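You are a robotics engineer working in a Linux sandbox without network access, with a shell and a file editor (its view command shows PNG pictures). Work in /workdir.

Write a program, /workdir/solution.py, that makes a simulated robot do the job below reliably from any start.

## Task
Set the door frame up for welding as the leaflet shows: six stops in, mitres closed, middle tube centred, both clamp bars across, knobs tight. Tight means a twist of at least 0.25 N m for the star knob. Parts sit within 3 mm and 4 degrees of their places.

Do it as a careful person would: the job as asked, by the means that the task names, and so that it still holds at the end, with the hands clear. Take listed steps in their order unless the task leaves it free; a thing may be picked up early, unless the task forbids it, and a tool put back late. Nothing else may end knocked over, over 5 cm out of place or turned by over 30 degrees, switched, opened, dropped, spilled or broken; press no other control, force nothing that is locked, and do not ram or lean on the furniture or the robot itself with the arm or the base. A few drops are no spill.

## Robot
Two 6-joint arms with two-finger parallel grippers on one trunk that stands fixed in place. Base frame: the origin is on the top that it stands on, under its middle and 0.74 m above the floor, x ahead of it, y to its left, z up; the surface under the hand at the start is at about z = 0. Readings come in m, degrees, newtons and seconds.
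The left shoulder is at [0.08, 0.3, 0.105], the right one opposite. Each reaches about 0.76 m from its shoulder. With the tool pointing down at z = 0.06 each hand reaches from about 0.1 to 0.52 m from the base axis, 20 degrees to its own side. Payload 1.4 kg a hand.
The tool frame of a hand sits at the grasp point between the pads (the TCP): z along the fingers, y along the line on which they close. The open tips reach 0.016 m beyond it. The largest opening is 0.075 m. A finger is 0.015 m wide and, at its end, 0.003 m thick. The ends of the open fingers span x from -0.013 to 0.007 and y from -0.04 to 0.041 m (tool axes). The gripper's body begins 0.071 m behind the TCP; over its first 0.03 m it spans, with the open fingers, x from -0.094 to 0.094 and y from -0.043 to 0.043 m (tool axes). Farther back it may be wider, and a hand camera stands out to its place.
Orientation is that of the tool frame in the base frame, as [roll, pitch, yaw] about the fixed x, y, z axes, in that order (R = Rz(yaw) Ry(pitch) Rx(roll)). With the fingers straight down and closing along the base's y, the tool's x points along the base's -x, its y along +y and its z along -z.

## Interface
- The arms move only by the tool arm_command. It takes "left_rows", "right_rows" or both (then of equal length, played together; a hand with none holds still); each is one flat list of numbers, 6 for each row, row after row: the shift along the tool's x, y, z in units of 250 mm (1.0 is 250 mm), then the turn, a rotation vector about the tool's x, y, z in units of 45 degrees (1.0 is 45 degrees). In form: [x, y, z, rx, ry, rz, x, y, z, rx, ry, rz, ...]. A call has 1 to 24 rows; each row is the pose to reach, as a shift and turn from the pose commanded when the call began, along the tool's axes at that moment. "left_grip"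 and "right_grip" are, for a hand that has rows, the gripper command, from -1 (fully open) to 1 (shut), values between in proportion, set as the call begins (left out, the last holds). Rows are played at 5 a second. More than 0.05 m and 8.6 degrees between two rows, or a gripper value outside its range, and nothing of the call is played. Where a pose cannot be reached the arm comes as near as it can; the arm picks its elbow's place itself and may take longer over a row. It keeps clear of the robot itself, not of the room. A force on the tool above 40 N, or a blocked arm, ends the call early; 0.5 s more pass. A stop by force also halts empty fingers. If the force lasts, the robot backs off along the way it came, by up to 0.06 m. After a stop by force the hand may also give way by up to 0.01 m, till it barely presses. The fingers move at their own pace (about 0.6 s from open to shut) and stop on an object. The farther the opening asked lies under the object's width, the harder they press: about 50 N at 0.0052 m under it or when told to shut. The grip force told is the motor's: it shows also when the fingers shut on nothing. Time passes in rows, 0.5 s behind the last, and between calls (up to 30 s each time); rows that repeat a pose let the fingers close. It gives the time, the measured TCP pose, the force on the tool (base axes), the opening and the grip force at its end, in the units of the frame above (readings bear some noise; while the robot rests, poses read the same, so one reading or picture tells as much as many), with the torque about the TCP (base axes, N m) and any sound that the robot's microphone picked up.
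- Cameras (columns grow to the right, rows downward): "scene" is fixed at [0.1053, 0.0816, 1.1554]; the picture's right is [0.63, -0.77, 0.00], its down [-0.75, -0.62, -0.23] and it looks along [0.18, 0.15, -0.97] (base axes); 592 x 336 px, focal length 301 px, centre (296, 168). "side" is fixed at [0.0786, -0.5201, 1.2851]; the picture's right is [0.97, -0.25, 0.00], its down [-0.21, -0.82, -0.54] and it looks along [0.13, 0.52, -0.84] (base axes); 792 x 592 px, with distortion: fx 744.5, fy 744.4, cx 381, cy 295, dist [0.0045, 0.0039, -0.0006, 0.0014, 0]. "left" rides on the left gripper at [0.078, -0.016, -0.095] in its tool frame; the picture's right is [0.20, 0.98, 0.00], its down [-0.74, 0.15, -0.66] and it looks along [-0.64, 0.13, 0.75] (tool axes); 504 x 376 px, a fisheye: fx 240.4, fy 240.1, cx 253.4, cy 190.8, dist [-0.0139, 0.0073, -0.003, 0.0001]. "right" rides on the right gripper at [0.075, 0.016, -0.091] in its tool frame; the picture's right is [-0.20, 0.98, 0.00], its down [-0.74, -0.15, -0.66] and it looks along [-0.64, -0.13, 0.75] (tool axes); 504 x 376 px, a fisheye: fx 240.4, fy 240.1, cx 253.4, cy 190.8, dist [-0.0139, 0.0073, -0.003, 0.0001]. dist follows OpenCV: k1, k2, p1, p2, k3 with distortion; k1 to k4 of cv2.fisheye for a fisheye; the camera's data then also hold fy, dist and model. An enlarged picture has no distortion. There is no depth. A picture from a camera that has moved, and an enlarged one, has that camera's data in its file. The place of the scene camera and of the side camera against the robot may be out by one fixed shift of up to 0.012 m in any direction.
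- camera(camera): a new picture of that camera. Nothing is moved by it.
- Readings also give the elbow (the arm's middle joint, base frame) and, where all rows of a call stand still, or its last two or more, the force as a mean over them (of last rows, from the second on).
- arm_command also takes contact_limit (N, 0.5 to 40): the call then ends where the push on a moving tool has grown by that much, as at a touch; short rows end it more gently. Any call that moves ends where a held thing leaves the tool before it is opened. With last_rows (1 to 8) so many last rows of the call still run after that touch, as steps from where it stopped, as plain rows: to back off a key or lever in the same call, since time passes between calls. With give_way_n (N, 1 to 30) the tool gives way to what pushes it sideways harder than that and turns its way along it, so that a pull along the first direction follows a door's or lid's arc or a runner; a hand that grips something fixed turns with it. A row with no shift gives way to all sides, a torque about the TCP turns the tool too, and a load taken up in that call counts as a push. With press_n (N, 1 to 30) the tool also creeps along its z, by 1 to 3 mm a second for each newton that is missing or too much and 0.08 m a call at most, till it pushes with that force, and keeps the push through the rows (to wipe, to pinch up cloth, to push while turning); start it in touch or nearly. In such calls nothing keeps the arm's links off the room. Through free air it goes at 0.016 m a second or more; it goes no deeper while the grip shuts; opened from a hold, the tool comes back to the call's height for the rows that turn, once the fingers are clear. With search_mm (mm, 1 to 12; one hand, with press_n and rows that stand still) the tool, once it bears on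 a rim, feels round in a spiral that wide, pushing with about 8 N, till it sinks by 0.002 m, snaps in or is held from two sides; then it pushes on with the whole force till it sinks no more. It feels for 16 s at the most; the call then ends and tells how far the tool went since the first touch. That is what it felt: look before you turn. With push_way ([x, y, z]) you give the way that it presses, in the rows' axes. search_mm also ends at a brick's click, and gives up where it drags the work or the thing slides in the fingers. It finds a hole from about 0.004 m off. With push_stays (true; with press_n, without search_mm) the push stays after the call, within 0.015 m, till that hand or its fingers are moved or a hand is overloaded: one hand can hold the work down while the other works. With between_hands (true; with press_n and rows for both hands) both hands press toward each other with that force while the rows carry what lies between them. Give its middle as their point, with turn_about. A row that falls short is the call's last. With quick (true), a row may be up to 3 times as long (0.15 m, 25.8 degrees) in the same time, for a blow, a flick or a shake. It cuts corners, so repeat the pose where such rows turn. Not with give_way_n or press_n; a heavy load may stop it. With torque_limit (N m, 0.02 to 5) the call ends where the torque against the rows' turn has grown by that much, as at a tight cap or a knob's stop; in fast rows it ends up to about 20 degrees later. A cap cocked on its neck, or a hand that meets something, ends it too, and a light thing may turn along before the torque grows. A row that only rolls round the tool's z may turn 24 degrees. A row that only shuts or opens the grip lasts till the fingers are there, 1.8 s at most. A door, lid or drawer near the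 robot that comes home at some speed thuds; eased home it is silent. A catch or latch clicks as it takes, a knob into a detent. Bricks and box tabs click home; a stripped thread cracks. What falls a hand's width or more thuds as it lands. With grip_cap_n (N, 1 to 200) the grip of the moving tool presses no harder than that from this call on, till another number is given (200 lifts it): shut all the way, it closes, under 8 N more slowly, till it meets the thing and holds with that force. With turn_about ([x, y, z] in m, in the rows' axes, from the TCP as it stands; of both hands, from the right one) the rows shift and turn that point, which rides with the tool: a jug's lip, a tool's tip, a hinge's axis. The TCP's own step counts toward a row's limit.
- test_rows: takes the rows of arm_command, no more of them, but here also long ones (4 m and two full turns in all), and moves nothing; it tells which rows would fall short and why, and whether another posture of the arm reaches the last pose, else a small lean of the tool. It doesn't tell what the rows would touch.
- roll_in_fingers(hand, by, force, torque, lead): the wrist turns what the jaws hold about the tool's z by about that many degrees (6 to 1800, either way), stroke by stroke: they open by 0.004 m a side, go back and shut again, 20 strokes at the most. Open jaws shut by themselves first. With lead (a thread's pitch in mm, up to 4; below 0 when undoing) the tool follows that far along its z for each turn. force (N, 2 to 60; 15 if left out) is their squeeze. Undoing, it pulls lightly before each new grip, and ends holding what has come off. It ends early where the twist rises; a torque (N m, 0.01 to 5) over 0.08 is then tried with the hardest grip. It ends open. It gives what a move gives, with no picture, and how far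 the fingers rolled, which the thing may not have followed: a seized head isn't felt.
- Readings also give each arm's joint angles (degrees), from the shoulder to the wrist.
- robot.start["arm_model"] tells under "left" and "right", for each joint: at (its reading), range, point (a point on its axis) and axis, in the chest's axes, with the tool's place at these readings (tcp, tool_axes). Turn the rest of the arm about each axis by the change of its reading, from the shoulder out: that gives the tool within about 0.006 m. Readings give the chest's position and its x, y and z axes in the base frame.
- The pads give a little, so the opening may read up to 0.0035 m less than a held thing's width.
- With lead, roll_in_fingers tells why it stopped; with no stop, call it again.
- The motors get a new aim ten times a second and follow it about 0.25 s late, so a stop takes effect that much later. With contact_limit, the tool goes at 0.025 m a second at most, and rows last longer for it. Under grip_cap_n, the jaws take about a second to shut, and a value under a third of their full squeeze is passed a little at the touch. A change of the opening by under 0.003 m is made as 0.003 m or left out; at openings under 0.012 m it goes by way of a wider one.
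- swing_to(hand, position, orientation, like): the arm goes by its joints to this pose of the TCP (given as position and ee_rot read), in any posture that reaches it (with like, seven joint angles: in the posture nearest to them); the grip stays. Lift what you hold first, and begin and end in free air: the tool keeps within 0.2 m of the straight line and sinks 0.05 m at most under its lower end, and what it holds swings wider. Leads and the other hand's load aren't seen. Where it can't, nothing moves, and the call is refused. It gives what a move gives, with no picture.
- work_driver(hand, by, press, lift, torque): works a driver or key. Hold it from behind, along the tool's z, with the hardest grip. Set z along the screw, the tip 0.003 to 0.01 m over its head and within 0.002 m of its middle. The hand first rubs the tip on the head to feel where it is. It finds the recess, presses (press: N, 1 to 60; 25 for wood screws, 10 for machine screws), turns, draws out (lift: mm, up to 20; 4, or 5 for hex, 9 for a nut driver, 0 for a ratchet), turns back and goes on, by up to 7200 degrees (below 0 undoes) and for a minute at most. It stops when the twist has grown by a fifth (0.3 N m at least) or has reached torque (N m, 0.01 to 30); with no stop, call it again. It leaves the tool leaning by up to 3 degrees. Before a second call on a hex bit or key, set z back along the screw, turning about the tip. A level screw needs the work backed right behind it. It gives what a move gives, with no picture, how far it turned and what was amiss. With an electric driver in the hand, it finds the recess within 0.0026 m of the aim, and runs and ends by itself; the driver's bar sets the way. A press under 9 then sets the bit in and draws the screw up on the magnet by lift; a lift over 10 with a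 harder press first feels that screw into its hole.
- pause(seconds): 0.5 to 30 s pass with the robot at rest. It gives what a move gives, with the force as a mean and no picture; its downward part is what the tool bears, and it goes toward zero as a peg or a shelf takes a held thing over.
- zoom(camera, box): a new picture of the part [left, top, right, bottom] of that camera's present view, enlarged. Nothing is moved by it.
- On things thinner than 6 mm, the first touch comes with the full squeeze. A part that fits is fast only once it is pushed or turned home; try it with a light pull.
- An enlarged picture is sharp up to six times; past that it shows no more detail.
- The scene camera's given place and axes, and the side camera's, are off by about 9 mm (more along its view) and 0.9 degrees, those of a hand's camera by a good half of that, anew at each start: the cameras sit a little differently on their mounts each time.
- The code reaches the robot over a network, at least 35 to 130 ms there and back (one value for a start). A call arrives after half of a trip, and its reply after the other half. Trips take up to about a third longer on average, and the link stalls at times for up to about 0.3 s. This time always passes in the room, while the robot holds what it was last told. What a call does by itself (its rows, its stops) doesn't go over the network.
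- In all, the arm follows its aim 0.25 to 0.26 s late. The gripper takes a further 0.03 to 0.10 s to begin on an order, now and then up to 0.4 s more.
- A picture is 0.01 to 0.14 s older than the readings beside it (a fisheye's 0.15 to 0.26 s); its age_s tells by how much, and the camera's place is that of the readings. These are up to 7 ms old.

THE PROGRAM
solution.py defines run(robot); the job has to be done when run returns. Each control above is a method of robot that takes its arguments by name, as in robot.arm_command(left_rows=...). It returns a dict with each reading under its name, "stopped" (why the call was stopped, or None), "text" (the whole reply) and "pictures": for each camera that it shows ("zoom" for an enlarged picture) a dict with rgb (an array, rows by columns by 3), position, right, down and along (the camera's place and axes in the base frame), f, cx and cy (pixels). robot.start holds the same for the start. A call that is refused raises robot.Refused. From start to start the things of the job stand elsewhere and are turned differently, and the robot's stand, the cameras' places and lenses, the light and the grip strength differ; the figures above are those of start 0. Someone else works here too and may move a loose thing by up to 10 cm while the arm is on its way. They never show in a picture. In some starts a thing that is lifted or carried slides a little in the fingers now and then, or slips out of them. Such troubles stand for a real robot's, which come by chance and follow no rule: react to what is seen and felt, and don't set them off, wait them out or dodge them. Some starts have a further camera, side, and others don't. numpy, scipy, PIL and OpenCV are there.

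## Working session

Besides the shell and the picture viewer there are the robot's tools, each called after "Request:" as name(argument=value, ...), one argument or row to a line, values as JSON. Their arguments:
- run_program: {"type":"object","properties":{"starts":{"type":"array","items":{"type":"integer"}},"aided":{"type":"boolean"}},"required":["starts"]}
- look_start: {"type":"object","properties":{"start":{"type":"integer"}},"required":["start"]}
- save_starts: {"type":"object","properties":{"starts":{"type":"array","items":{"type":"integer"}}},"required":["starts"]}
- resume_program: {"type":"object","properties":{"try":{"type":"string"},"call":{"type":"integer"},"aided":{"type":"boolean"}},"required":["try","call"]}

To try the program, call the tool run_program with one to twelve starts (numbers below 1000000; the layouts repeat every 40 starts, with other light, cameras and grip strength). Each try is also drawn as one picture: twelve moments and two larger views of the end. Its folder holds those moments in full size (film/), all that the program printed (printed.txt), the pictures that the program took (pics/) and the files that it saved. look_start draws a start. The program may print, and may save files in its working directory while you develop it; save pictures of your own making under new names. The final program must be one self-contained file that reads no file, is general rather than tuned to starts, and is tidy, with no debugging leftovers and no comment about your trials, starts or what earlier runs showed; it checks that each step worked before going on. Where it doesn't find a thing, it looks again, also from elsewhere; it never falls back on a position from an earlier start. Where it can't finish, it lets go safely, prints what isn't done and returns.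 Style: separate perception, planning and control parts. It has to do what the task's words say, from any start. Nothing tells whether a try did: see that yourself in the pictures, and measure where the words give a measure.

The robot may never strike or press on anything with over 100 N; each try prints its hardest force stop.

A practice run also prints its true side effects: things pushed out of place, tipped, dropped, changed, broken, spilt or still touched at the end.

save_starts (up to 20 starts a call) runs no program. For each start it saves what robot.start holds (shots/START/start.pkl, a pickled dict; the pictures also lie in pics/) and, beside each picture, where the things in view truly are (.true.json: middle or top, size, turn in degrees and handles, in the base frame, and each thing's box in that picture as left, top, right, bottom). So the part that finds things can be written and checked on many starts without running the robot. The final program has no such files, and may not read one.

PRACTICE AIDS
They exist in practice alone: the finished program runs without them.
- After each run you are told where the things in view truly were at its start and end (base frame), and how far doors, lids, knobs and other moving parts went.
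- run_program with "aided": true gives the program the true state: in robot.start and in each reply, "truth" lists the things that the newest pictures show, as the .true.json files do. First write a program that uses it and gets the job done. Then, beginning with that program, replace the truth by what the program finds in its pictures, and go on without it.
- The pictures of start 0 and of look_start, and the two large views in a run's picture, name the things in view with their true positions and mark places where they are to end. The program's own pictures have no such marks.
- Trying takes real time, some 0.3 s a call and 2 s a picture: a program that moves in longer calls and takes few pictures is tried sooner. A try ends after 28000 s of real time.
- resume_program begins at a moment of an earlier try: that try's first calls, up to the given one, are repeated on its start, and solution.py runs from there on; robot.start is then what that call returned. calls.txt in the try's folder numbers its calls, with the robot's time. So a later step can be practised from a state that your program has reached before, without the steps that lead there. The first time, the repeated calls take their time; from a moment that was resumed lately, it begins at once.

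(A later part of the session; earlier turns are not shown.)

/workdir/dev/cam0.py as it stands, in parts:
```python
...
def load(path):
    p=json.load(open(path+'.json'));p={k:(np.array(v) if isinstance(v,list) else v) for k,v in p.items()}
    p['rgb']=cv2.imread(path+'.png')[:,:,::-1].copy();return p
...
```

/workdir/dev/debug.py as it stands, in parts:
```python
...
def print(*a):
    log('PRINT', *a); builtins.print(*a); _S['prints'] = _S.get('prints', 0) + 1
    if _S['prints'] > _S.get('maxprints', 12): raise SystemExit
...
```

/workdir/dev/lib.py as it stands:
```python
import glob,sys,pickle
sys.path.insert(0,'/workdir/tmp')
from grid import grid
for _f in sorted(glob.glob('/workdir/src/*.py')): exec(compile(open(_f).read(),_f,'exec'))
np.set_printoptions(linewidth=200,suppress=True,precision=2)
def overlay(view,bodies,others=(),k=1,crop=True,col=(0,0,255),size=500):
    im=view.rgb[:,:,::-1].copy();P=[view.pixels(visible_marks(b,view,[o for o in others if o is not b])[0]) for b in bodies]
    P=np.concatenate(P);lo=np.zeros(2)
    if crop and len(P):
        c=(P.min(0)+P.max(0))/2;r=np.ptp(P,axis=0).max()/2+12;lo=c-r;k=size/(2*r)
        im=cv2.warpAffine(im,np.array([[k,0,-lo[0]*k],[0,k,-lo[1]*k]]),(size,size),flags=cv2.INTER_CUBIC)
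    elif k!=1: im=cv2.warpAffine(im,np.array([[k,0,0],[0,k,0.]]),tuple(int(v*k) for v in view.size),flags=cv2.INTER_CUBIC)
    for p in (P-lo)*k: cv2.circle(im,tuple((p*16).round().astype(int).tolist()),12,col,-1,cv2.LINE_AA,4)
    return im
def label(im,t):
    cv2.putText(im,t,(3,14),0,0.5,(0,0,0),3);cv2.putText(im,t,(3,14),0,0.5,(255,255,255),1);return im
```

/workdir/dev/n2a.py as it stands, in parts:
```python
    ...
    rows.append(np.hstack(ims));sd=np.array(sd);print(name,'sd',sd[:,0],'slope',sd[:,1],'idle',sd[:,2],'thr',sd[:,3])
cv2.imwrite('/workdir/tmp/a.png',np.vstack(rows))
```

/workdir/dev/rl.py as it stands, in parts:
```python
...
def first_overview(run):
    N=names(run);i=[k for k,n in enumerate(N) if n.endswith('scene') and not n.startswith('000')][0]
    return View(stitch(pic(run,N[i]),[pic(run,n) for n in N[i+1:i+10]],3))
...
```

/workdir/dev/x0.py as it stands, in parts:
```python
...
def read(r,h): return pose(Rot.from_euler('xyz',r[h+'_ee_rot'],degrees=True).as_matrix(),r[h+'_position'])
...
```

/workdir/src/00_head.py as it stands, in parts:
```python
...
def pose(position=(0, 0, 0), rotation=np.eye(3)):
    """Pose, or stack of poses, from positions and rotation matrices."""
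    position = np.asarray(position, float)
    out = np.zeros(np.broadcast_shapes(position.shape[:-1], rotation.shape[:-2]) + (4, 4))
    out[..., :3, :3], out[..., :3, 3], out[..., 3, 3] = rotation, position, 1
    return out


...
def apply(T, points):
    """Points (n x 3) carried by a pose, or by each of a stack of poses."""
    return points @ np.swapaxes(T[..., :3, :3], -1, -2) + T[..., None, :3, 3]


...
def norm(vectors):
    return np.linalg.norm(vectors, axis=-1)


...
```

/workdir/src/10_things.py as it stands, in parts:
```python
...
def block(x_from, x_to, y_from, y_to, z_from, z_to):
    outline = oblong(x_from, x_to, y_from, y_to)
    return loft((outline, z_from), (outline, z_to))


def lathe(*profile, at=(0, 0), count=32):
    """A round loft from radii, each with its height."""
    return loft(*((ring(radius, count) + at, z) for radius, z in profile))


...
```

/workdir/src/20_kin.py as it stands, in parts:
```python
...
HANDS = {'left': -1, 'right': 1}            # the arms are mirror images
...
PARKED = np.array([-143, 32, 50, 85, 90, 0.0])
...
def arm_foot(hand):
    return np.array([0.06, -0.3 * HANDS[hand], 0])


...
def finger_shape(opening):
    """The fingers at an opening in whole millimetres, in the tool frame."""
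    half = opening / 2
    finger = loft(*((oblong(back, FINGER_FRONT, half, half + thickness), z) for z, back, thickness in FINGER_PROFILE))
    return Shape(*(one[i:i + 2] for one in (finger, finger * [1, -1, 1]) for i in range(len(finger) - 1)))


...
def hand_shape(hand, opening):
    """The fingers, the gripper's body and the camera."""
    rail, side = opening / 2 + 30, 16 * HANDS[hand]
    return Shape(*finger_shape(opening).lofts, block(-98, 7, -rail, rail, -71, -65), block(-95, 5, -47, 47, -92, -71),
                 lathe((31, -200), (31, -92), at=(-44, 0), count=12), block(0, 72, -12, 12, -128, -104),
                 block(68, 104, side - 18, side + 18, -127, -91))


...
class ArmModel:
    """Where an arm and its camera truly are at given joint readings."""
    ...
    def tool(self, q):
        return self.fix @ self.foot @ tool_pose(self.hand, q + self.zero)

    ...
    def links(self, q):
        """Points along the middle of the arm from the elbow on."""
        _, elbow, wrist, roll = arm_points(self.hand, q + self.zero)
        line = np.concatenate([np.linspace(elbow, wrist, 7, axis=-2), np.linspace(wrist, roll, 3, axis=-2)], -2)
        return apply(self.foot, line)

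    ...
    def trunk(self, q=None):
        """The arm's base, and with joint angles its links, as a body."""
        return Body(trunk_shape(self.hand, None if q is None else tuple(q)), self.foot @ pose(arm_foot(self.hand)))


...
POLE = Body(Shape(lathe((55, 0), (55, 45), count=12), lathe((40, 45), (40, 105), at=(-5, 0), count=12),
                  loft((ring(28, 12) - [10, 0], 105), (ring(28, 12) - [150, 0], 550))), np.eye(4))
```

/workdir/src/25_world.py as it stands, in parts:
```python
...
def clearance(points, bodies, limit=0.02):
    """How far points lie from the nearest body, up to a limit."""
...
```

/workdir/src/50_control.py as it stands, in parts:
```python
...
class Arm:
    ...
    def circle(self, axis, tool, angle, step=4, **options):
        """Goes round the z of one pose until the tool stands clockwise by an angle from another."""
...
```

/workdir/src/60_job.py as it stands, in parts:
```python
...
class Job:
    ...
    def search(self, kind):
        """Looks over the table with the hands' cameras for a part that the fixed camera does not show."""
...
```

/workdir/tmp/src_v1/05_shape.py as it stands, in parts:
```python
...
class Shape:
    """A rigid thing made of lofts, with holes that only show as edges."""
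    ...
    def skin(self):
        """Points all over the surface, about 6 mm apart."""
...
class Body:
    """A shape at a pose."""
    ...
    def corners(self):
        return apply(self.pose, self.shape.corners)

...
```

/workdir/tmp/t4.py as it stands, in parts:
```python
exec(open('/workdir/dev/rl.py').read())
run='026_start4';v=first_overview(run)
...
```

Request:
run_program(
  starts=[31,1],
  aided=true,
)

```text
start 31: the program ran to its end; ended at 208 s after 2834 calls; force stops 0; side effects: none; picture: runs/029_start31/film.png
truly, at the start (base frame, m): round stop middle [0.163, 0.026, 0.021], turned 130.0 degrees; round stop middle [0.204, 0.194, 0.021], turned 46.0 degrees; round stop middle [0.114, 0.144, 0.021], turned -125.0 degrees; round stop middle [0.189, -0.166, 0.021], turned 104.0 degrees; round stop middle [0.238, -0.137, 0.021], turned -87.0 degrees; round stop middle [0.451, -0.035, 0.021], turned 157.0 degrees; long frame tube middle [0.478, 0.662, 0.01], turned -109.0 degrees; long frame tube middle [0.38, 0.562, 0.01], turned -85.0 degrees; short frame tube middle [0.317, 0.548, 0.01], turned -97.0 degrees; short frame tube middle [0.108, 0.474, 0.01], turned 122.0 degrees; middle tube middle [0.187, 0.282, 0.01], turned -35.0 degrees; clamp bar middle [0.594, 0.017, 0.006], turned -151.0 degrees; clamp bar middle [0.518, 0.164, 0.006], turned 8.0 degrees; star knob middle [0.379, -0.027, 0.015], turned 91.0 degrees; star knob middle [0.464, -0.149, 0.015], turned -154.0 degrees; door frame leaflet middle [0.672, 0.325, 0.133], turned -89.0 degrees
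truly, at the end (base frame, m): round stop middle [0.163, 0.026, 0.021], turned 130.0 degrees; round stop middle [0.204, 0.194, 0.021], turned 46.0 degrees; round stop middle [0.114, 0.144, 0.021], turned -125.0 degrees; round stop middle [0.189, -0.166, 0.021], turned 104.0 degrees; round stop middle [0.238, -0.137, 0.021], turned -87.0 degrees; round stop middle [0.451, -0.035, 0.021], turned 157.0 degrees; long frame tube middle [0.478, 0.662, 0.01], turned -109.0 degrees; long frame tube middle [0.38, 0.562, 0.01], turned -85.0 degrees; short frame tube middle [0.317, 0.548, 0.01], turned -97.0 degrees; short frame tube middle [0.108, 0.474, 0.01], turned 122.0 degrees; middle tube middle [0.187, 0.282, 0.01], turned -35.0 degrees; clamp bar middle [0.594, 0.017, 0.006], turned -151.0 degrees; clamp bar middle [0.518, 0.164, 0.006], turned 8.0 degrees; star knob middle [0.379, -0.027, 0.015], turned 91.0 degrees; star knob middle [0.464, -0.149, 0.015], turned -154.0 degrees

start 1: the program ran to its end; ended at 242 s after 2834 calls; force stops 0; side effects: none; picture: runs/029_start1/film.png
truly, at the start (base frame, m): round stop middle [0.183, -0.385, 0.021], turned 55.0 degrees; round stop middle [0.177, -0.251, 0.021], turned 174.0 degrees; round stop middle [0.19, -0.206, 0.021], turned -176.0 degrees; round stop middle [0.316, -0.148, 0.012], turned 1.0 degrees; round stop middle [0.182, 0.116, 0.021], turned -107.0 degrees; round stop middle [0.376, -0.376, 0.021], turned 94.0 degrees; long frame tube middle [0.467, 0.415, 0.01], turned 74.0 degrees; long frame tube middle [0.392, 0.377, 0.01], turned -88.0 degrees; short frame tube middle [0.33, 0.32, 0.01], turned -90.0 degrees; short frame tube middle [0.156, 0.213, 0.01], turned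 56.0 degrees; middle tube middle [0.227, 0.479, 0.01], turned -97.0 degrees; clamp bar middle [0.454, -0.161, 0.006], turned 116.0 degrees; clamp bar middle [0.43, -0.257, 0.006], turned -107.0 degrees; star knob middle [0.518, -0.343, 0.015], turned -55.0 degrees; star knob middle [0.446, -0.348, 0.015], turned -135.0 degrees; door frame leaflet middle [0.67, 0.0, 0.133], turned -90.0 degrees
truly, at the end (base frame, m): round stop middle [0.183, -0.385, 0.021], turned 55.0 degrees; round stop middle [0.177, -0.251, 0.021], turned 174.0 degrees; round stop middle [0.19, -0.206, 0.021], turned -176.0 degrees; round stop middle [0.316, -0.148, 0.012], turned 1.0 degrees; round stop middle [0.182, 0.116, 0.021], turned -107.0 degrees; round stop middle [0.376, -0.376, 0.021], turned 94.0 degrees; long frame tube middle [0.467, 0.415, 0.01], turned 74.0 degrees; long frame tube middle [0.392, 0.377, 0.01], turned -88.0 degrees; short frame tube middle [0.33, 0.32, 0.01], turned -90.0 degrees; short frame tube middle [0.156, 0.213, 0.01], turned 56.0 degrees; middle tube middle [0.227, 0.479, 0.01], turned -97.0 degrees; clamp bar middle [0.454, -0.161, 0.006], turned 116.0 degrees; clamp bar middle [0.43, -0.257, 0.006], turned -107.0 degrees; star knob middle [0.518, -0.343, 0.015], turned -55.0 degrees; star knob middle [0.446, -0.348, 0.015], turned -135.0 degrees
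```

```bash
cd /workdir && cat > tmp/s1.py <<'E'
exec(open('/workdir/dev/rl.py').read())
import re
D=sum((pickle.load(open(f'runs/029_start{s}/self.pkl','rb')) for s in (31,1)),[])
print(collections.Counter(re.sub(r'[-\d., ]+','#',re.sub(r';.*','',t.replace('left','H').replace('right','H')))[:110] for *_,t in D).most_common(12))
ms={h:ArmModel(h,None) for h in HANDS}
R=[]
for h,o,Q,t in D:
    m=re.search(r'\(row (\d+): ([^;]*); short by ([\d.]+) m and ([\d.]+)',t)
    if m:
        k=int(m[1])-1
        if 'body' not in m[2] and 'itself' not in m[2] and 'arm' not in m[2]: continue
        R.append((h,o,Q[k],m[2],float(m[3]),float(m[4])))
        if k>0: R.append((h,o,Q[k-1],None,0,0))
    elif 'short' not in t and 'REFUSED' not in t: R.append((h,o,Q[-1],None,0,0))
pickle.dump(R,open('tmp/self.pkl','wb'))
F=[]
for h,o,q,why,s,d in R:
    m=ms[h];sk=apply(m.tool(q),hand_shape(h,round(o*1e3)).skin[::2]);other=[n for n in HANDS if n!=h][0]
    F.append([clearance(sk,[POLE],.15).min(),clearance(sk,[m.trunk()],.15).min(),clearance(sk,[ms[other].trunk(PARKED)],.15).min(),clearance(m.links(q),[POLE],.2).min()-.045,clearance(m.links(q),[m.trunk()],.2).min()-.045,clearance(m.links(q),[ms[other].trunk(PARKED)],.2).min()-.045])
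F=np.array(F)*1e3;bad=np.array([r[3] is not None for r in R]);np.save('tmp/selfF.npy',F)
print(len(R),bad.sum());k=F.argmin(1)
for j,n in enumerate('hand-pole hand-own hand-other link-pole link-own link-other'.split()):
    print(n)
    for lo in range(-10,90,10):
        s=(k==j)&(F[:,j]>=lo)&(F[:,j]<lo+10); print('  %d:%d/%d'%(lo,(s&bad).sum(),s.sum()),end='')
    print()
E
python3 tmp/s1.py; python3 - <<'E'
exec(open('/workdir/dev/rl.py').read())
ims=[cv2.resize(first_overview(f'029_start{s}').rgb[:,:,::-1],None,fx=.45,fy=.45,interpolation=cv2.INTER_AREA) for s in (31,1)]
cv2.imwrite('/workdir/tmp/a.jpg',np.hstack([i[:400] for i in ims]) if ims[0].shape[0]!=ims[1].shape[0] else np.hstack(ims))
E
```

```text
[('every#row#is#in#reach', 4519), ("H#hand#would#fall#short:#row#(row#:#the#arm#would#meet#the#robot's#body", 748), ('H#hand#would#fall#short:#row#(row#:#joint#at#its#end#(#is#at#the#shoulder)', 324), ("H#hand#would#fall#short:#row#(row#:#the#arm#can't#take#that#pose#from#this#posture", 5), ('H#hand#would#fall#short:#row#(row#:#the#arm#would#meet#the#other#arm', 4)]
6033 757
hand-pole
  -10:59/182  0:23/318  10:18/308  20:14/269  30:6/218  40:0/206  50:0/171  60:0/7  70:0/9  80:0/9
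hand-own
  -10:25/51  0:96/256  10:120/438  20:85/499  30:50/534  40:4/444  50:0/405  60:0/27  70:0/34  80:0/22
hand-other
  -10:11/35  0:23/78  10:30/104  20:22/123  30:22/120  40:3/81  50:0/77  60:0/7  70:0/7  80:0/13
link-pole
  -10:2/15  0:5/37  10:5/29  20:6/29  30:1/18  40:0/22  50:0/15  60:0/0  70:0/0  80:0/0
link-own
  -10:0/2  0:0/10  10:0/18  20:0/24  30:0/39  40:0/42  50:0/80  60:0/10  70:0/12  80:0/13
link-other
  -10:0/0  0:1/2  10:0/0  20:0/3  30:0/1  40:0/6  50:0/3  60:0/0  70:0/0  80:0/0
```

View /workdir/tmp/a.jpg

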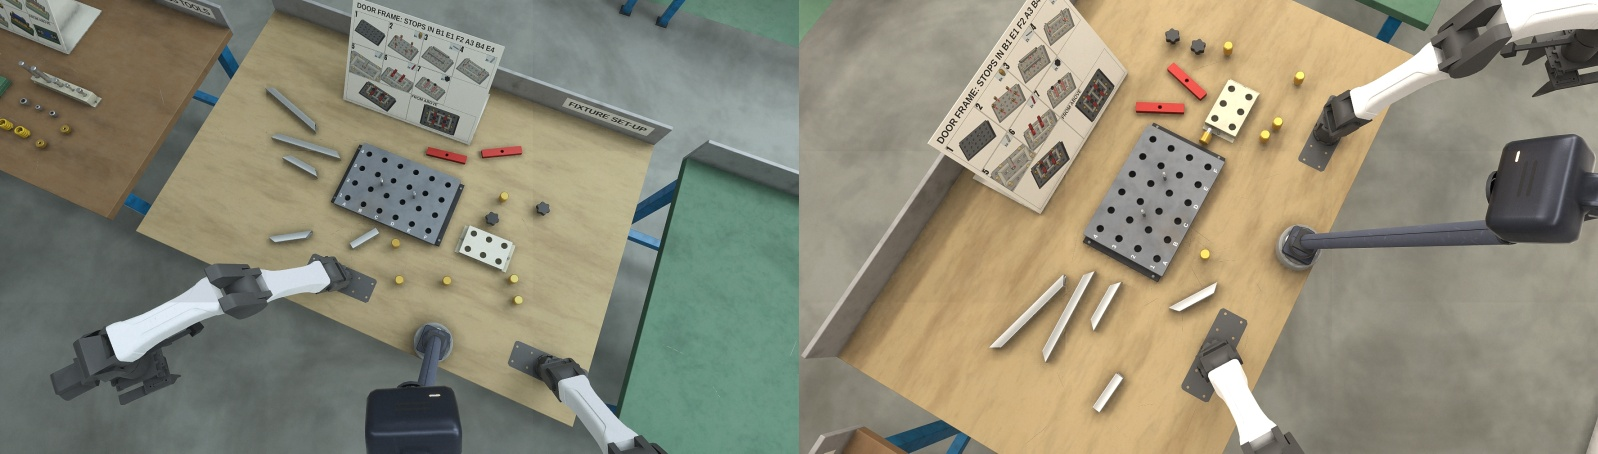

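```bash
cd /workdir && cat > tmp/s2.py <<'E'
exec(open('/workdir/dev/rl.py').read())
import re
D=sum((pickle.load(open(f'runs/029_start{s}/self.pkl','rb')) for s in (31,1)),[])
J=[(Q[int(re.search(r'\(row (\d+)',t)[1])-1].round(),t[t.index('(row'):][:90]) for h,o,Q,t in D if 'joint' in t]
print(collections.Counter(re.search(r'joint (\d)',t)[1] for q,t in J))
for j in '1234567':
    A=np.array([q for q,t in J if 'joint '+j in t])
    if len(A): print(j,A.min(0),np.median(A,0),A.max(0))
R=pickle.load(open('tmp/self.pkl','rb'));bad=np.array([r[3] is not None for r in R]);ms={h:ArmModel(h,None) for h in HANDS}
B={'plates':[Body(Shape(block(-36,36,-100,100,0,6)),pose(arm_foot(h))) for h in HANDS],'pole':[POLE]}
F=[]
for h,o,q,why,s,d in R:
    m=ms[h];T=m.tool(q);S=hand_shape(h,round(o*1e3)).skin;other=[n for n in HANDS if n!=h][0]
    parts=[S[S[:,2]>-.065],S[(S[:,2]<=-.065)&(S[:,0]<.008)],S[(S[:,2]<=-.065)&(S[:,0]>=.008)]]
    cyl=lambda n:[Body(Shape(lathe((45,0),(50,150),count=12)),pose(arm_foot(n)))]
    if not F: C={n:cyl(n) for n in HANDS}
    F.append([clearance(apply(T,p[::2]),b,.1).min() for b in (B['plates'],C[h],C[other],B['pole']) for p in parts]+[clearance(m.links(q),[POLE],.15).min()-.045])
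F=np.array(F)*1e3;N=[a+'-'+b for a in('plate','own','other','pole') for b in('fing','body','cam')]+['link-pole'];np.save('tmp/selfF.npy',F)
for j,n in enumerate(N): print('%-11s'%n,' '.join('%d:%d/%d'%(lo,(bad&(F[:,j]>=lo)&(F[:,j]<lo+10)).sum(),((F[:,j]>=lo)&(F[:,j]<lo+10)).sum()) for lo in range(-10,70,10)))
m=np.full(len(N),10.)
for it in range(4):
    for j in range(len(N)):
        def cost(v): mm=m.copy();mm[j]=v;p=(F<mm).any(1);return 5*(bad&~p).sum()+(~bad&p).sum()
        m[j]=min(range(-10,60,2),key=cost)
p=(F<m).any(1);print(dict(zip(N,m.tolist())),'missed',(bad&~p).sum(),'lost',(~bad&p).sum(),'of',bad.sum(),(~bad).sum())
E
python3 tmp/s2.py
```

```text
Counter({'6': 241, '4': 83})
4 [-119.  -27.   50.  -10.   40. -115.] [  85.   23.   80.   77.   89. -100.] [116.  47. 134.  86. 143. 105.]
6 [-140.  -29.   52.   -5.   35. -115.] [ 79.  -2. 115.  77.  89. -80.] [123.  41. 151.  87. 132. 115.]
plate-fing  -10:6/8 0:23/51 10:59/160 20:101/368 30:109/507 40:124/698 50:45/737 60:46/574
plate-body  -10:0/0 0:1/1 10:4/12 20:13/48 30:11/60 40:33/140 50:44/230 60:58/334
plate-cam   -10:0/0 0:0/2 10:1/8 20:4/17 30:8/46 40:3/68 50:5/76 60:3/74
own-fing    -10:5/6 0:24/39 10:56/149 20:39/153 30:48/210 40:67/281 50:82/378 60:34/324
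own-body    -10:3/3 0:18/29 10:40/98 20:32/137 30:43/193 40:44/249 50:55/333 60:44/296
own-cam     -10:16/39 0:53/168 10:50/230 20:42/271 30:50/364 40:32/319 50:40/335 60:55/236
other-fing  -10:10/29 0:21/66 10:25/81 20:16/88 30:28/112 40:16/90 50:5/97 60:2/69
other-body  -10:5/16 0:15/52 10:21/68 20:21/91 30:26/105 40:16/107 50:9/103 60:3/74
other-cam   -10:1/5 0:1/8 10:3/13 20:0/15 30:4/29 40:3/28 50:9/41 60:7/27
pole-fing   -10:58/136 0:34/244 10:20/263 20:21/261 30:18/242 40:19/263 50:29/270 60:32/228
pole-body   -10:47/94 0:30/194 10:27/217 20:21/256 30:27/247 40:25/281 50:23/315 60:29/263
pole-cam    -10:1/35 0:2/94 10:8/112 20:14/129 30:13/159 40:24/202 50:15/206 60:36/186
link-pole   -10:19/32 0:33/73 10:43/99 20:54/158 30:44/188 40:38/260 50:34/264 60:32/295
{'plate-fing': 30.0, 'plate-body': -10.0, 'plate-cam': 36.0, 'own-fing': 38.0, 'own-body': -10.0, 'own-cam': 8.0, 'other-fing': 42.0, 'other-body': 10.0, 'other-cam': -10.0, 'pole-fing': 2.0, 'pole-body': 2.0, 'pole-cam': -10.0, 'link-pole': -4.0} missed 134 lost 1154 of 757 5276
```

```bash
cd /workdir && cat > tmp/s3.py <<'E'
exec(open('/workdir/dev/rl.py').read())
import re
D=sum((pickle.load(open(f'runs/029_start{s}/self.pkl','rb')) for s in (31,1)),[])
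J=[(h,Q[int(re.search(r'\(row (\d+)',t)[1])-1].round(),t[t.index('short:')+7:][:170]) for h,o,Q,t in D if 'joint' in t]
for j in J[::25]: print(*j)
R=pickle.load(open('tmp/self.pkl','rb'));bad=np.array([r[3] is not None for r in R]);ms={h:ArmModel(h,None) for h in HANDS}
ims=[]
for name,f in (('tcp',lambda m,q:m.tool(q)[:3,3]),('palm',lambda m,q:apply(m.tool(q),np.array([[-.044,0,-.08]]))[0]),('wrist',lambda m,q:m.links(q)[6]),('roll',lambda m,q:m.links(q)[-1])):
    im=np.full((700,400,3),255,np.uint8);px=lambda p:(int((p[0]+.1)*700),int((p[1]+.6)*700))
    for b in (0,1):
        for r in R:
            if (r[3] is not None)==b:
                p=f(ms[r[0]],r[2])*[1,HANDS[r[0]],1];cv2.circle(im,px(p),1+b,(0,0,255) if b else (0,190,0),-1)
    for c in ((.06,-.3),(.06,.3),(0,0)): cv2.circle(im,px(c),35,(0,0,0),1)
    ims.append(label(im,name))
cv2.imwrite('tmp/a.png',np.hstack(ims))
E
python3 tmp/s3.py
```

```text
left [  92.   29.   69.   82.   87. -102.] row 11, 12, 13, 14, 15, 16, 17, 18, 19, 20, 21, 22, 23, 24 (row 11: joint 6 at its end (1 is at the shoulder); short by 0.025 m and 131.0 degrees; another posture of the 
left [-91.  -9. 118.  71.  94.  93.] row 11, 12, 13, 14, 15, 16, 17, 18, 19, 20, 21, 22, 23, 24 (row 11: joint 6 at its end (1 is at the shoulder); short by 0.015 m and 137.0 degrees; another posture of the 
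left [ 98.  30.  76.  71.  87. -88.] row 12, 13, 14, 15, 16, 17, 18, 19, 20, 21, 22, 23, 24 (row 12: joint 6 at its end (1 is at the shoulder); short by 0.027 m and 145.0 degrees; another posture of the arm 
left [-83. -12. 139.  48.  56. 101.] row 11, 12, 13, 14, 15, 16, 17, 18, 19, 20, 21, 22, 23, 24 (row 11: joint 6 at its end (1 is at the shoulder); short by 0.009 m and 104.0 degrees; no clear posture reache
right [ 88.  16. 116. -10.  66. -93.] row 12, 13, 14, 15, 16, 17, 18, 19, 20, 21, 22, 23, 24 (row 12: joint 4 at its end (1 is at the shoulder); short by 0.044 m and 211.0 degrees; no clear posture reaches th
right [  81.   33.   68.   75.  100. -114.] row 12, 13, 14, 15, 16, 17, 18, 19, 20, 21, 22, 23, 24 (row 12: joint 4 at its end (1 is at the shoulder); short by 0.042 m and 252.0 degrees; another posture of the arm 
right [-101.   10.  105.   82.   84.   83.] row 9, 10, 11, 12, 13, 14, 15, 16, 17, 18, 19, 20, 21, 22, 23, 24 (row 9: joint 6 at its end (1 is at the shoulder); short by 0.02 m and 140.0 degrees; another posture of
left [107. -22. 122.  81. 108. -80.] row 11, 12, 13, 14, 15, 16, 17, 18, 19, 20, 21, 22, 23, 24 (row 11: joint 6 at its end (1 is at the shoulder); short by 0.01 m and 124.0 degrees; another posture of the a
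left [-89. -24. 127.  85.  69.  93.] row 11, 12, 13, 14, 15, 16, 17, 18, 19, 20, 21, 22, 23, 24 (row 11: joint 6 at its end (1 is at the shoulder); short by 0.006 m and 107.0 degrees; another posture of the 
left [115. -13. 123.  85. 107. -75.] row 10, 11, 12, 13, 14, 15, 16, 17, 18, 19, 20, 21, 22, 23, 24 (row 10: joint 6 at its end (1 is at the shoulder); short by 0.011 m and 129.0 degrees; no clear posture re
right [-114.  -18.  119.   81.   67.   82.] row 11, 12, 13, 14, 15, 16, 17, 18, 19, 20, 21, 22, 23, 24 (row 11: joint 6 at its end (1 is at the shoulder); short by 0.012 m and 122.0 degrees; another posture of the 
right [ 83.  35.  77.  84. 128. -97.] row 12, 13, 14, 15, 16, 17, 18, 19, 20, 21, 22, 23, 24 (row 12: joint 4 at its end (1 is at the shoulder); short by 0.045 m and 333.0 degrees; another posture of the arm 
right [-105.  -25.  119.   77.   82.   93.] row 11, 12, 13, 14, 15, 16, 17, 18, 19, 20, 21, 22, 23, 24 (row 11: joint 4, 6 at its end (1 is at the shoulder); short by 0.013 m and 124.0 degrees; another posture of t
```

View /workdir/tmp/a.png

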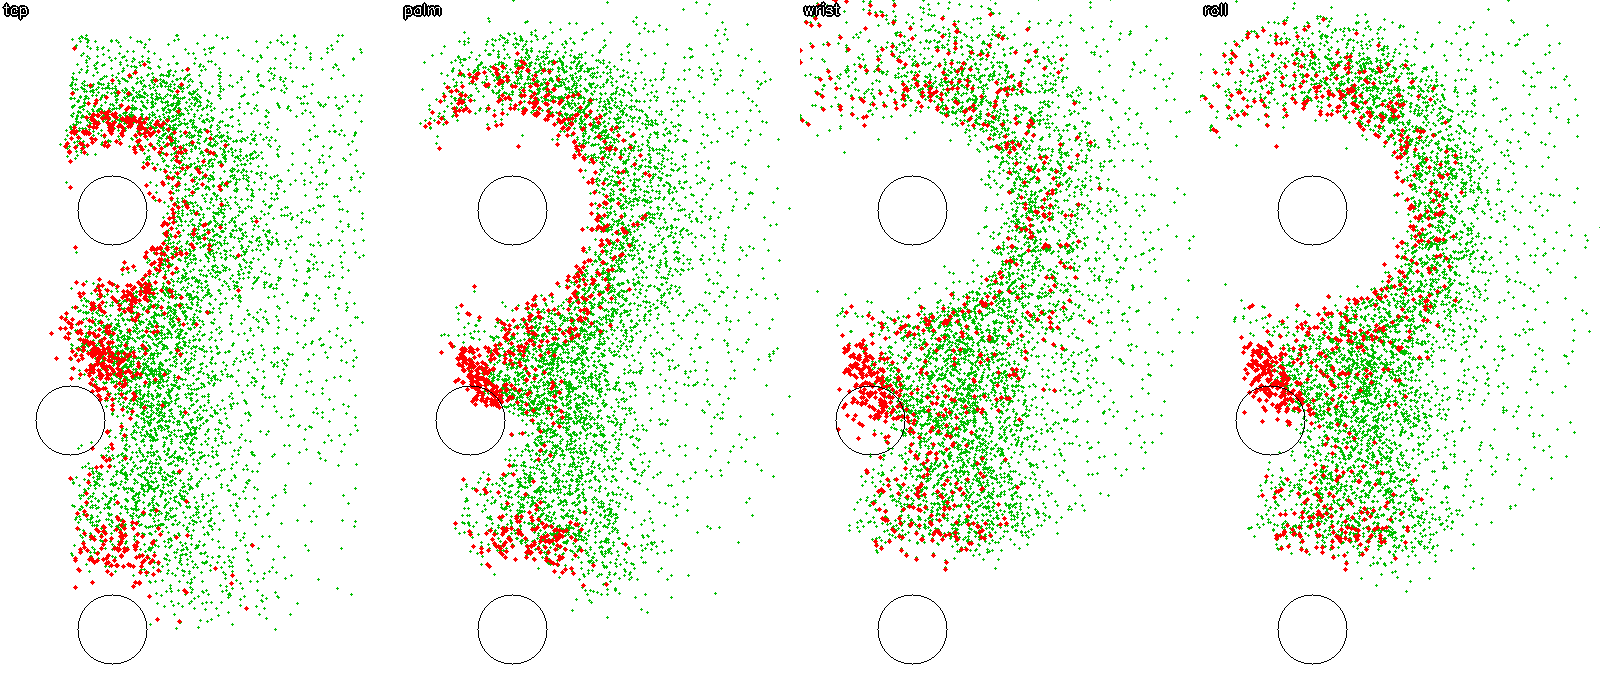

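```bash
cd /workdir && cat > tmp/s4.py <<'E'
exec(open('/workdir/dev/rl.py').read())
R=pickle.load(open('tmp/self.pkl','rb'));R=[r for r in R if r[3] is None or 'body' in r[3]];bad=np.array([r[3] is not None for r in R]);ms={h:ArmModel(h,None) for h in HANDS}
T=np.array([ms[r[0]].tool(r[2]) for r in R]);P=np.array([apply(t,np.r_[hand_shape(r[0],round(r[1]*1e3)).corners[:90],hand_shape(r[0],round(r[1]*1e3)).skin[200::8][:330]]) for t,r in zip(T,R)])
L=np.array([ms[r[0]].links(r[2]) for r in R])
np.savez('tmp/self.npz',T=T,P=P,L=L,bad=bad)
dp=np.minimum(clearance(P,[POLE],.06).min(1),clearance(L,[POLE],.11).min(1)-.045);s=dp>.05
print(s.sum(),bad[s].sum())
def score(d,b):
    o=[(3*(b&(d>=m)).sum()+(~b&(d<m)).sum(),m,(b&(d>=m)).sum(),(~b&(d<m)).sum()) for m in np.arange(-.01,.05,.001)];return min(o)
def feet(shape): return [Body(shape,pose(arm_foot(h))) for h in HANDS]
for x,y,z in itertools.product((36,),(100,),(6,40,60,70,80,100)):
    print('box',x,y,z,score(clearance(P[s],feet(Shape(block(-x,x,-y,y,0,z),lathe((45,0),(45,130),count=12))),.06).min(1),bad[s]))
for r,z in itertools.product((30,45),(50,70,100,130)):
    sh=Shape(np.r_[block(-36,36,-100,100,0,6).reshape(-1,3),lathe((r,0),(r,z),count=12).reshape(-1,3)])
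    print('hull',r,z,score(clearance(P[s],feet(sh),.06).min(1),bad[s]))
E
python3 tmp/s4.py
```

```text
4282 437
box 36 100 6 (np.int64(1038), np.float64(0.02699999999999997), np.int64(197), np.int64(447))
box 36 100 40 (np.int64(741), np.float64(0.01599999999999998), np.int64(113), np.int64(402))
box 36 100 60 (np.int64(766), np.float64(0.005999999999999986), np.int64(164), np.int64(274))
box 36 100 70 (np.int64(766), np.float64(0.004999999999999987), np.int64(150), np.int64(316))
box 36 100 80 (np.int64(806), np.float64(0.004999999999999987), np.int64(137), np.int64(395))
box 36 100 100 (np.int64(847), np.float64(0.003999999999999988), np.int64(132), np.int64(451))
hull 30 50 (np.int64(941), np.float64(0.041999999999999954), np.int64(104), np.int64(629))
hull 30 70 (np.int64(889), np.float64(0.03399999999999996), np.int64(134), np.int64(487))
hull 30 100 (np.int64(823), np.float64(0.027999999999999962), np.int64(128), np.int64(439))
hull 30 130 (np.int64(809), np.float64(0.023999999999999973), np.int64(121), np.int64(446))
hull 45 50 (np.int64(926), np.float64(0.030999999999999965), np.int64(180), np.int64(386))
hull 45 70 (np.int64(872), np.float64(0.025999999999999968), np.int64(171), np.int64(359))
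hull 45 100 (np.int64(829), np.float64(0.019999999999999976), np.int64(155), np.int64(364))
hull 45 130 (np.int64(825), np.float64(0.01599999999999998), np.int64(148), np.int64(381))
```

```bash
cd /workdir && cat > tmp/s5.py <<'E'
exec(open('/workdir/dev/rl.py').read())
R=pickle.load(open('tmp/self.pkl','rb'));R=[r for r in R if r[3] is None or 'body' in r[3]];Z_=np.load('tmp/self.npz');T,P,L,bad=Z_['T'],Z_['P'],Z_['L'],Z_['bad']
sg=np.array([HANDS[r[0]] for r in R]);short=np.array([r[4] for r in R])
tip=apply(T,np.array([[0,0,.016]]))[:,0]
dp=np.minimum(clearance(P,[POLE],.06).min(1),clearance(L,[POLE],.11).min(1)-.045)
ims=[]
for name,p in (('tip',tip),('tcp',T[:,:3,3])):
  for own in (1,-1):
    rel=p*np.c_[sg*0+1,sg,sg*0+1]-[.06,-.3*own,0];s=(norm(rel[:,:2])<.2)&(dp>.03)
    box=norm(np.maximum(abs(rel[:,:2])-[.036,.1],0))
    im=np.full((400,400,3),255,np.uint8)
    for b in (0,1):
        for i in np.flatnonzero(s&(bad==b)): cv2.circle(im,(int(box[i]*3000)+10,390-int(rel[i,2]*2500)),1+b,(0,0,255) if b else (0,190,0),-1)
    im2=np.full((400,400,3),255,np.uint8)
    for b in (0,1):
        for i in np.flatnonzero(s&(bad==b)&(rel[:,2]<.06)): cv2.circle(im2,(int(rel[i,0]*1500)+100,10+int(abs(rel[i,1])*1900)),1+b,(0,0,255) if b else (0,190,0),-1)
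    cv2.rectangle(im2,(46,10),(154,200),(0,0,0));ims.append(np.vstack([label(im,name+str(own)),im2]))
cv2.imwrite('tmp/a.png',np.hstack(ims))
E
python3 tmp/s5.py
```

```text
(no output)
```

View /workdir/tmp/a.png

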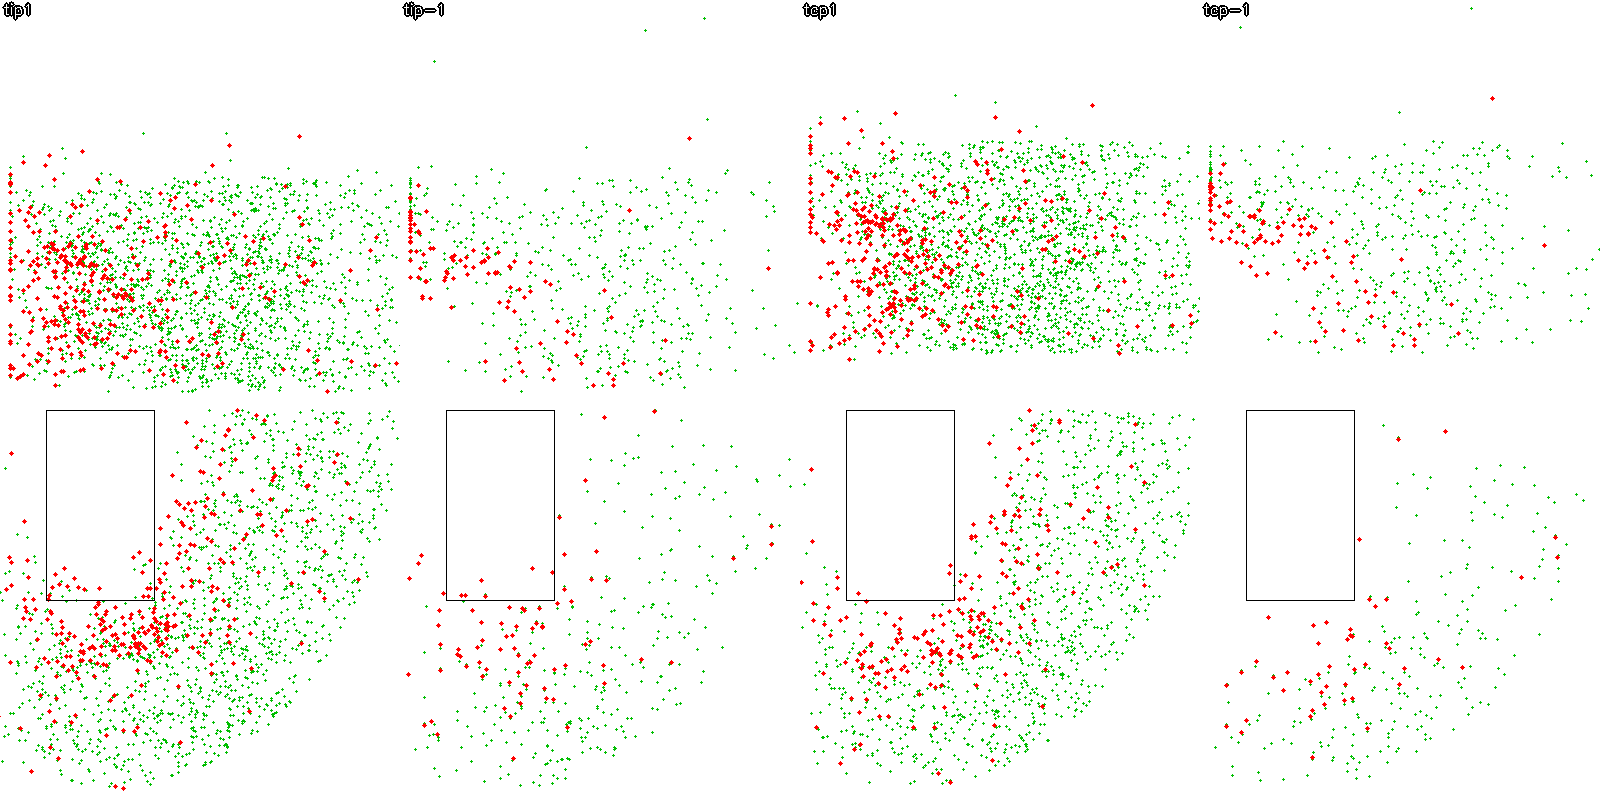

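```bash
cd /workdir && cat > tmp/s6.py <<'E'
exec(open('/workdir/dev/rl.py').read())
R=pickle.load(open('tmp/self.pkl','rb'));R=[r for r in R if r[3] is None or 'body' in r[3]];Z_=np.load('tmp/self.npz');T,P,L,bad=Z_['T'],Z_['P'],Z_['L'],Z_['bad']
dp=np.minimum(clearance(P,[POLE],.06).min(1),clearance(L,[POLE],.11).min(1)-.045);s=dp>.03
def score(d,b):
    o=[(int(3*(b&(d>=m)).sum()+(~b&(d<m)).sum()),round(m*1e3),int((b&(d>=m)).sum()),int((~b&(d<m)).sum())) for m in np.arange(-.02,.06,.001)];return min(o)
def feet(shape): return [Body(shape,pose(arm_foot(h))) for h in HANDS]
near=clearance(P,feet(Shape(block(-36,36,-100,100,0,40),lathe((45,0),(45,130),count=12))),.06).min(1)<.055;s&=near;print(s.sum(),bad[s].sum())
hands=np.array([r[0] for r in R])
for name,f in (('open',lambda h:hand_shape(h,75).skin),('fing75',lambda h:finger_shape(75).skin),('fing40',lambda h:finger_shape(40).skin),('fing0',lambda h:finger_shape(0).skin),('axis',lambda h:np.linspace([0,0,.016],[-.044,0,-.17],20))):
    Q=np.array([apply(t,f(h)[::max(len(f(h))//400,1)][:400]) for t,h in zip(T[s],hands[s])])
    for z,r in ((20,45),(40,45),(40,30),(70,45),(70,30)):
        print(name,z,r,score(clearance(Q,feet(Shape(block(-36,36,-100,100,0,z),lathe((r,0),(r,130),count=12))),.08).min(1),bad[s]))
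E
python3 tmp/s6.py
```

```text
2703 454
open 20 45 (1066, 15, 263, 277)
open 40 45 (854, 16, 120, 494)
open 40 30 (882, 17, 146, 444)
open 70 45 (882, 4, 170, 372)
open 70 30 (907, 3, 196, 319)
fing75 20 45 (1071, 17, 215, 426)
fing75 40 45 (892, 15, 105, 577)
fing75 40 30 (898, 17, 111, 565)
fing75 70 45 (864, 5, 112, 528)
fing75 70 30 (880, 0, 186, 322)
fing40 20 45 (995, 24, 177, 464)
fing40 40 45 (728, 16, 114, 386)
fing40 40 30 (758, 16, 136, 350)
fing40 70 45 (794, 6, 142, 368)
fing40 70 30 (790, 6, 143, 361)
fing0 20 45 (879, 33, 116, 531)
fing0 40 45 (859, 25, 130, 469)
fing0 40 30 (871, 25, 142, 445)
fing0 70 45 (880, 15, 164, 388)
fing0 70 30 (876, 15, 164, 384)
axis 20 45 (907, 38, 168, 403)
axis 40 45 (919, 33, 162, 433)
axis 40 30 (924, 33, 168, 420)
axis 70 45 (931, 30, 157, 460)
axis 70 30 (936, 30, 160, 456)
```

```bash
cd /workdir && awk '$2>=1120' runs/026_start3/log.txt | grep -v "settle\|set_opening\|guide\|plate share" | cut -c1-190 | awk 'NR<=34 || /move |PRINT|survey|seats/' | cut -c1-260; ls runs/026_start3/sheet*
```

```text
 1338 1128   seats s46/100 s56/100 s48/100 s56/100 s67/100 s54/100 l85/100 l78/100 s92/100 s81/100 m72/100
 1338 1128  survey -> n=15 new: clamp[557,-474,6] seated: lon(-52.5 0.8 0.1|0.8) sho(0.6 102.5 0.9|1.4) sho(-0.0 -102.7 -0.6|1.3) mid(1.2 -0.3 0.1|1.3) lon(53.4 -0.8 -0.3|1.5)
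 1338 1128  move right clamp bar None at [ 496. -249.    6.] lean 10 gap 16 q [  6.  46.  62.  70.  80. -59.] ==> right clamp bar the left stud at [341. -97.  50.] lean 10 gap 16 q [31. 21. 
 1350 1132   fit#111 clamp bar share 0.75 moved [ 3.4  0.9 -4.8  0.   0.  -0.3]
 1351 1133   move_to -> err [ 1.3  1.7  0.7 -0.3 -0.3  0.7] F [0.6, 1.3, 1.4]
 1354 1135   move_to -> err [-2.6  0.9 -0.3 -0.3  0.7  0.1] F [-0.3, 0.1, 6.6]
 1371 1146   STOPPED stopped in row 16 (right hand): the held thing left the tool; the commanded pose is now the measured one
 1371 1146  PRINT Looking again: stopped in row 16 (right hand): the held thing left the tool; the commanded pose is now the measured one.
 1381 1164   seats s48/100 s56/100 s45/100 s54/100 s64/100 s54/100 l88/100 l76/100 s92/100 s82/100 m58/100 c20/0 c24/0
 1381 1164  survey -> n=15 new: clamp[346,-170,30] seated: lon(-52.5 0.6 0.1|0.7) sho(0.5 102.5 1.0|1.4) sho(0.0 -102.7 -0.6|1.3) mid(0.7 -0.5 -0.1|0.9) lon(53.4 -0.9 -0.3|1.5)
 1381 1164  move right clamp bar None at [ 557. -474.    6.] lean 20 gap 16 q [-20.  56.  46.  62.  85.  -8.] ==> right clamp bar the right stud at [ 342. -197.   50.] lean 20 gap 16 q [ 19.
 1395 1168   fit#112 clamp bar share 0.75 moved [ 2.6 -6.   2.1  0.   0.  -0.4]
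 1396 1169   move_to -> err [-2.7  2.5 -6.3  0.3  0.8  0.2] F [-1.1, 0.2, 1.0]
 1400 1172   move_to -> err [-1.5  0.1 -0.3  0.2  0.4 -0.2] F [6.8, -2.2, 0.0]
 1409 1177   fit#113 clamp bar share 0.88 moved [-1.1  0.  -0.4 -0.2 -1.   0.4]
 1409 1178   sink 
 1411 1179    move_to -> err [-1.8 -1.7 -2.  -0.3  0.8 -0.3] F [-2.4, -1.5, -1.4]
 1434 1200    move_to -> err [0.9 0.6 0.7 0.  0.1 0.2] F [3.5, 1.3, -0.4]
 1437 1202    move_to -> err [ 1.1  0.8 10.   0.  -0.  -0.2] F [0.2, -0.3, 12.6]
 1437 1202   sink -> False
 1438 1203   move_to -> err [-1.6 -0.5 -1.8 -0.1  0.3  0.2] F [-0.4, -0.1, -2.7]
 1438 1204   fit#118 clamp bar share 0.92 moved [-0.2 -0.1  0.  -0.1  0.3 -0.3]
 1438 1205   sink 
 1441 1206    move_to -> err [ 0.6  0.3  2.4  0.  -0.   0.2] F [-0.3, 0.1, 0.5]
 1448 1212    move_to -> err [ 1.  -0.4  1.5  0.1 -0.  -0.2] F [0.3, -0.7, 1.2]
 1451 1215    move_to -> err [ 1.3 -0.4  9.5 -0.2 -0.2 -0.1] F [-0.2, 0.0, 12.1]
 1451 1215   sink -> False
 1452 1216   move_to -> err [ 0.4 -0.6 -1.  -0.2  0.3  0.1] F [-0.2, -0.3, -2.8]
 1452 1217   fit#122 clamp bar share 0.94 moved [-0.  -0.  -0.1  0.   0.5 -0.2]
 1452 1218   sink 
 1455 1219    move_to -> err [ 1.3  0.4  1.7  0.1 -0.2 -0. ] F [2.0, -0.2, 0.0]
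 1459 1223    move_to -> err [-0.3 -0.3  0.   0.1  0.2 -0.2] F [0.4, -0.4, 1.1]
 1461 1225    move_to -> err [-0.2 -0.1  9.5 -0.1  0.1  0. ] F [-1.4, 1.1, 12.5]
 1461 1225   sink -> False
 1567 1322  PRINT Looking again: a clamp bar does not go into its place.
 1577 1338   seats s48/100 s55/100 s46/100 s56/100 s64/100 s54/100 l87/100 l76/100 s92/100 s81/100 m56/100
 1577 1338  survey -> n=15 new: clamp[555,-472,6] clamp[347,-169,30] seated: lon(-52.4 0.7 0.1|0.8) sho(0.6 102.5 1.0|1.4) sho(0.0 -102.7 -0.6|1.3) mid(0.3 -0.5 -0.2|0.7) lon(53.4 -0.9 -0.3|
 1577 1338  move right clamp bar None at [ 555. -472.    6.] lean 30 gap 16 q [-20.  51.  59.  45.  83.  -7.] ==> right clamp bar the right stud at [ 342. -197.   50.] lean 30 gap 16 q [ 20.
 1707 1442  PRINT Looking again: a clamp bar has slid too far in the fingers.
 1718 1458   seats s47/100 s58/100 s42/100 s55/100 s62/100 s54/100 l87/100 l77/100 s91/100 s81/100 m57/100
 1718 1458  survey -> n=15 new: clamp[555,-470,6] seated: lon(-52.4 0.7 0.1|0.7) sho(0.6 102.5 1.0|1.4) sho(0.0 -102.7 -0.6|1.3) mid(0.5 -0.5 -0.1|0.8) lon(53.4 -0.9 -0.3|1.5)
 1718 1458  move right clamp bar None at [ 555. -470.    6.] lean 20 gap 16 q [-20.  45.  65.  54.  85.  -8.] ==> right clamp bar the left stud at [341. -97.  50.] lean 20 gap 16 q [ 39.   6
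 1765 1498   seats s50/100 s56/100 s42/100 s56/100 s65/100 s54/100 l86/100 l76/100 s92/100 s82/100 m58/100 c84/100
 1765 1498  survey -> n=15 new:  seated: lon(-52.4 0.7 0.1|0.8) sho(0.7 102.5 1.0|1.5) sho(0.0 -102.7 -0.6|1.3) mid(0.6 -0.6 -0.2|0.9) cla(-0.6 49.9 0.1|0.6) lon(53.4 -1.0 -0.3|1.5)
 1765 1498  PRINT Not done: no clamp bar at the right stud; no star knob at the left stud; no star knob at the right stud.
runs/026_start3/sheet00.jpg
runs/026_start3/sheet01.jpg
runs/026_start3/sheet02.jpg
runs/026_start3/sheet03.jpg
runs/026_start3/sheet04.jpg
runs/026_start3/sheet05.jpg
runs/026_start3/sheet06.jpg
runs/026_start3/sheet07.jpg
runs/026_start3/sheet08.jpg
runs/026_start3/sheet09.jpg
```

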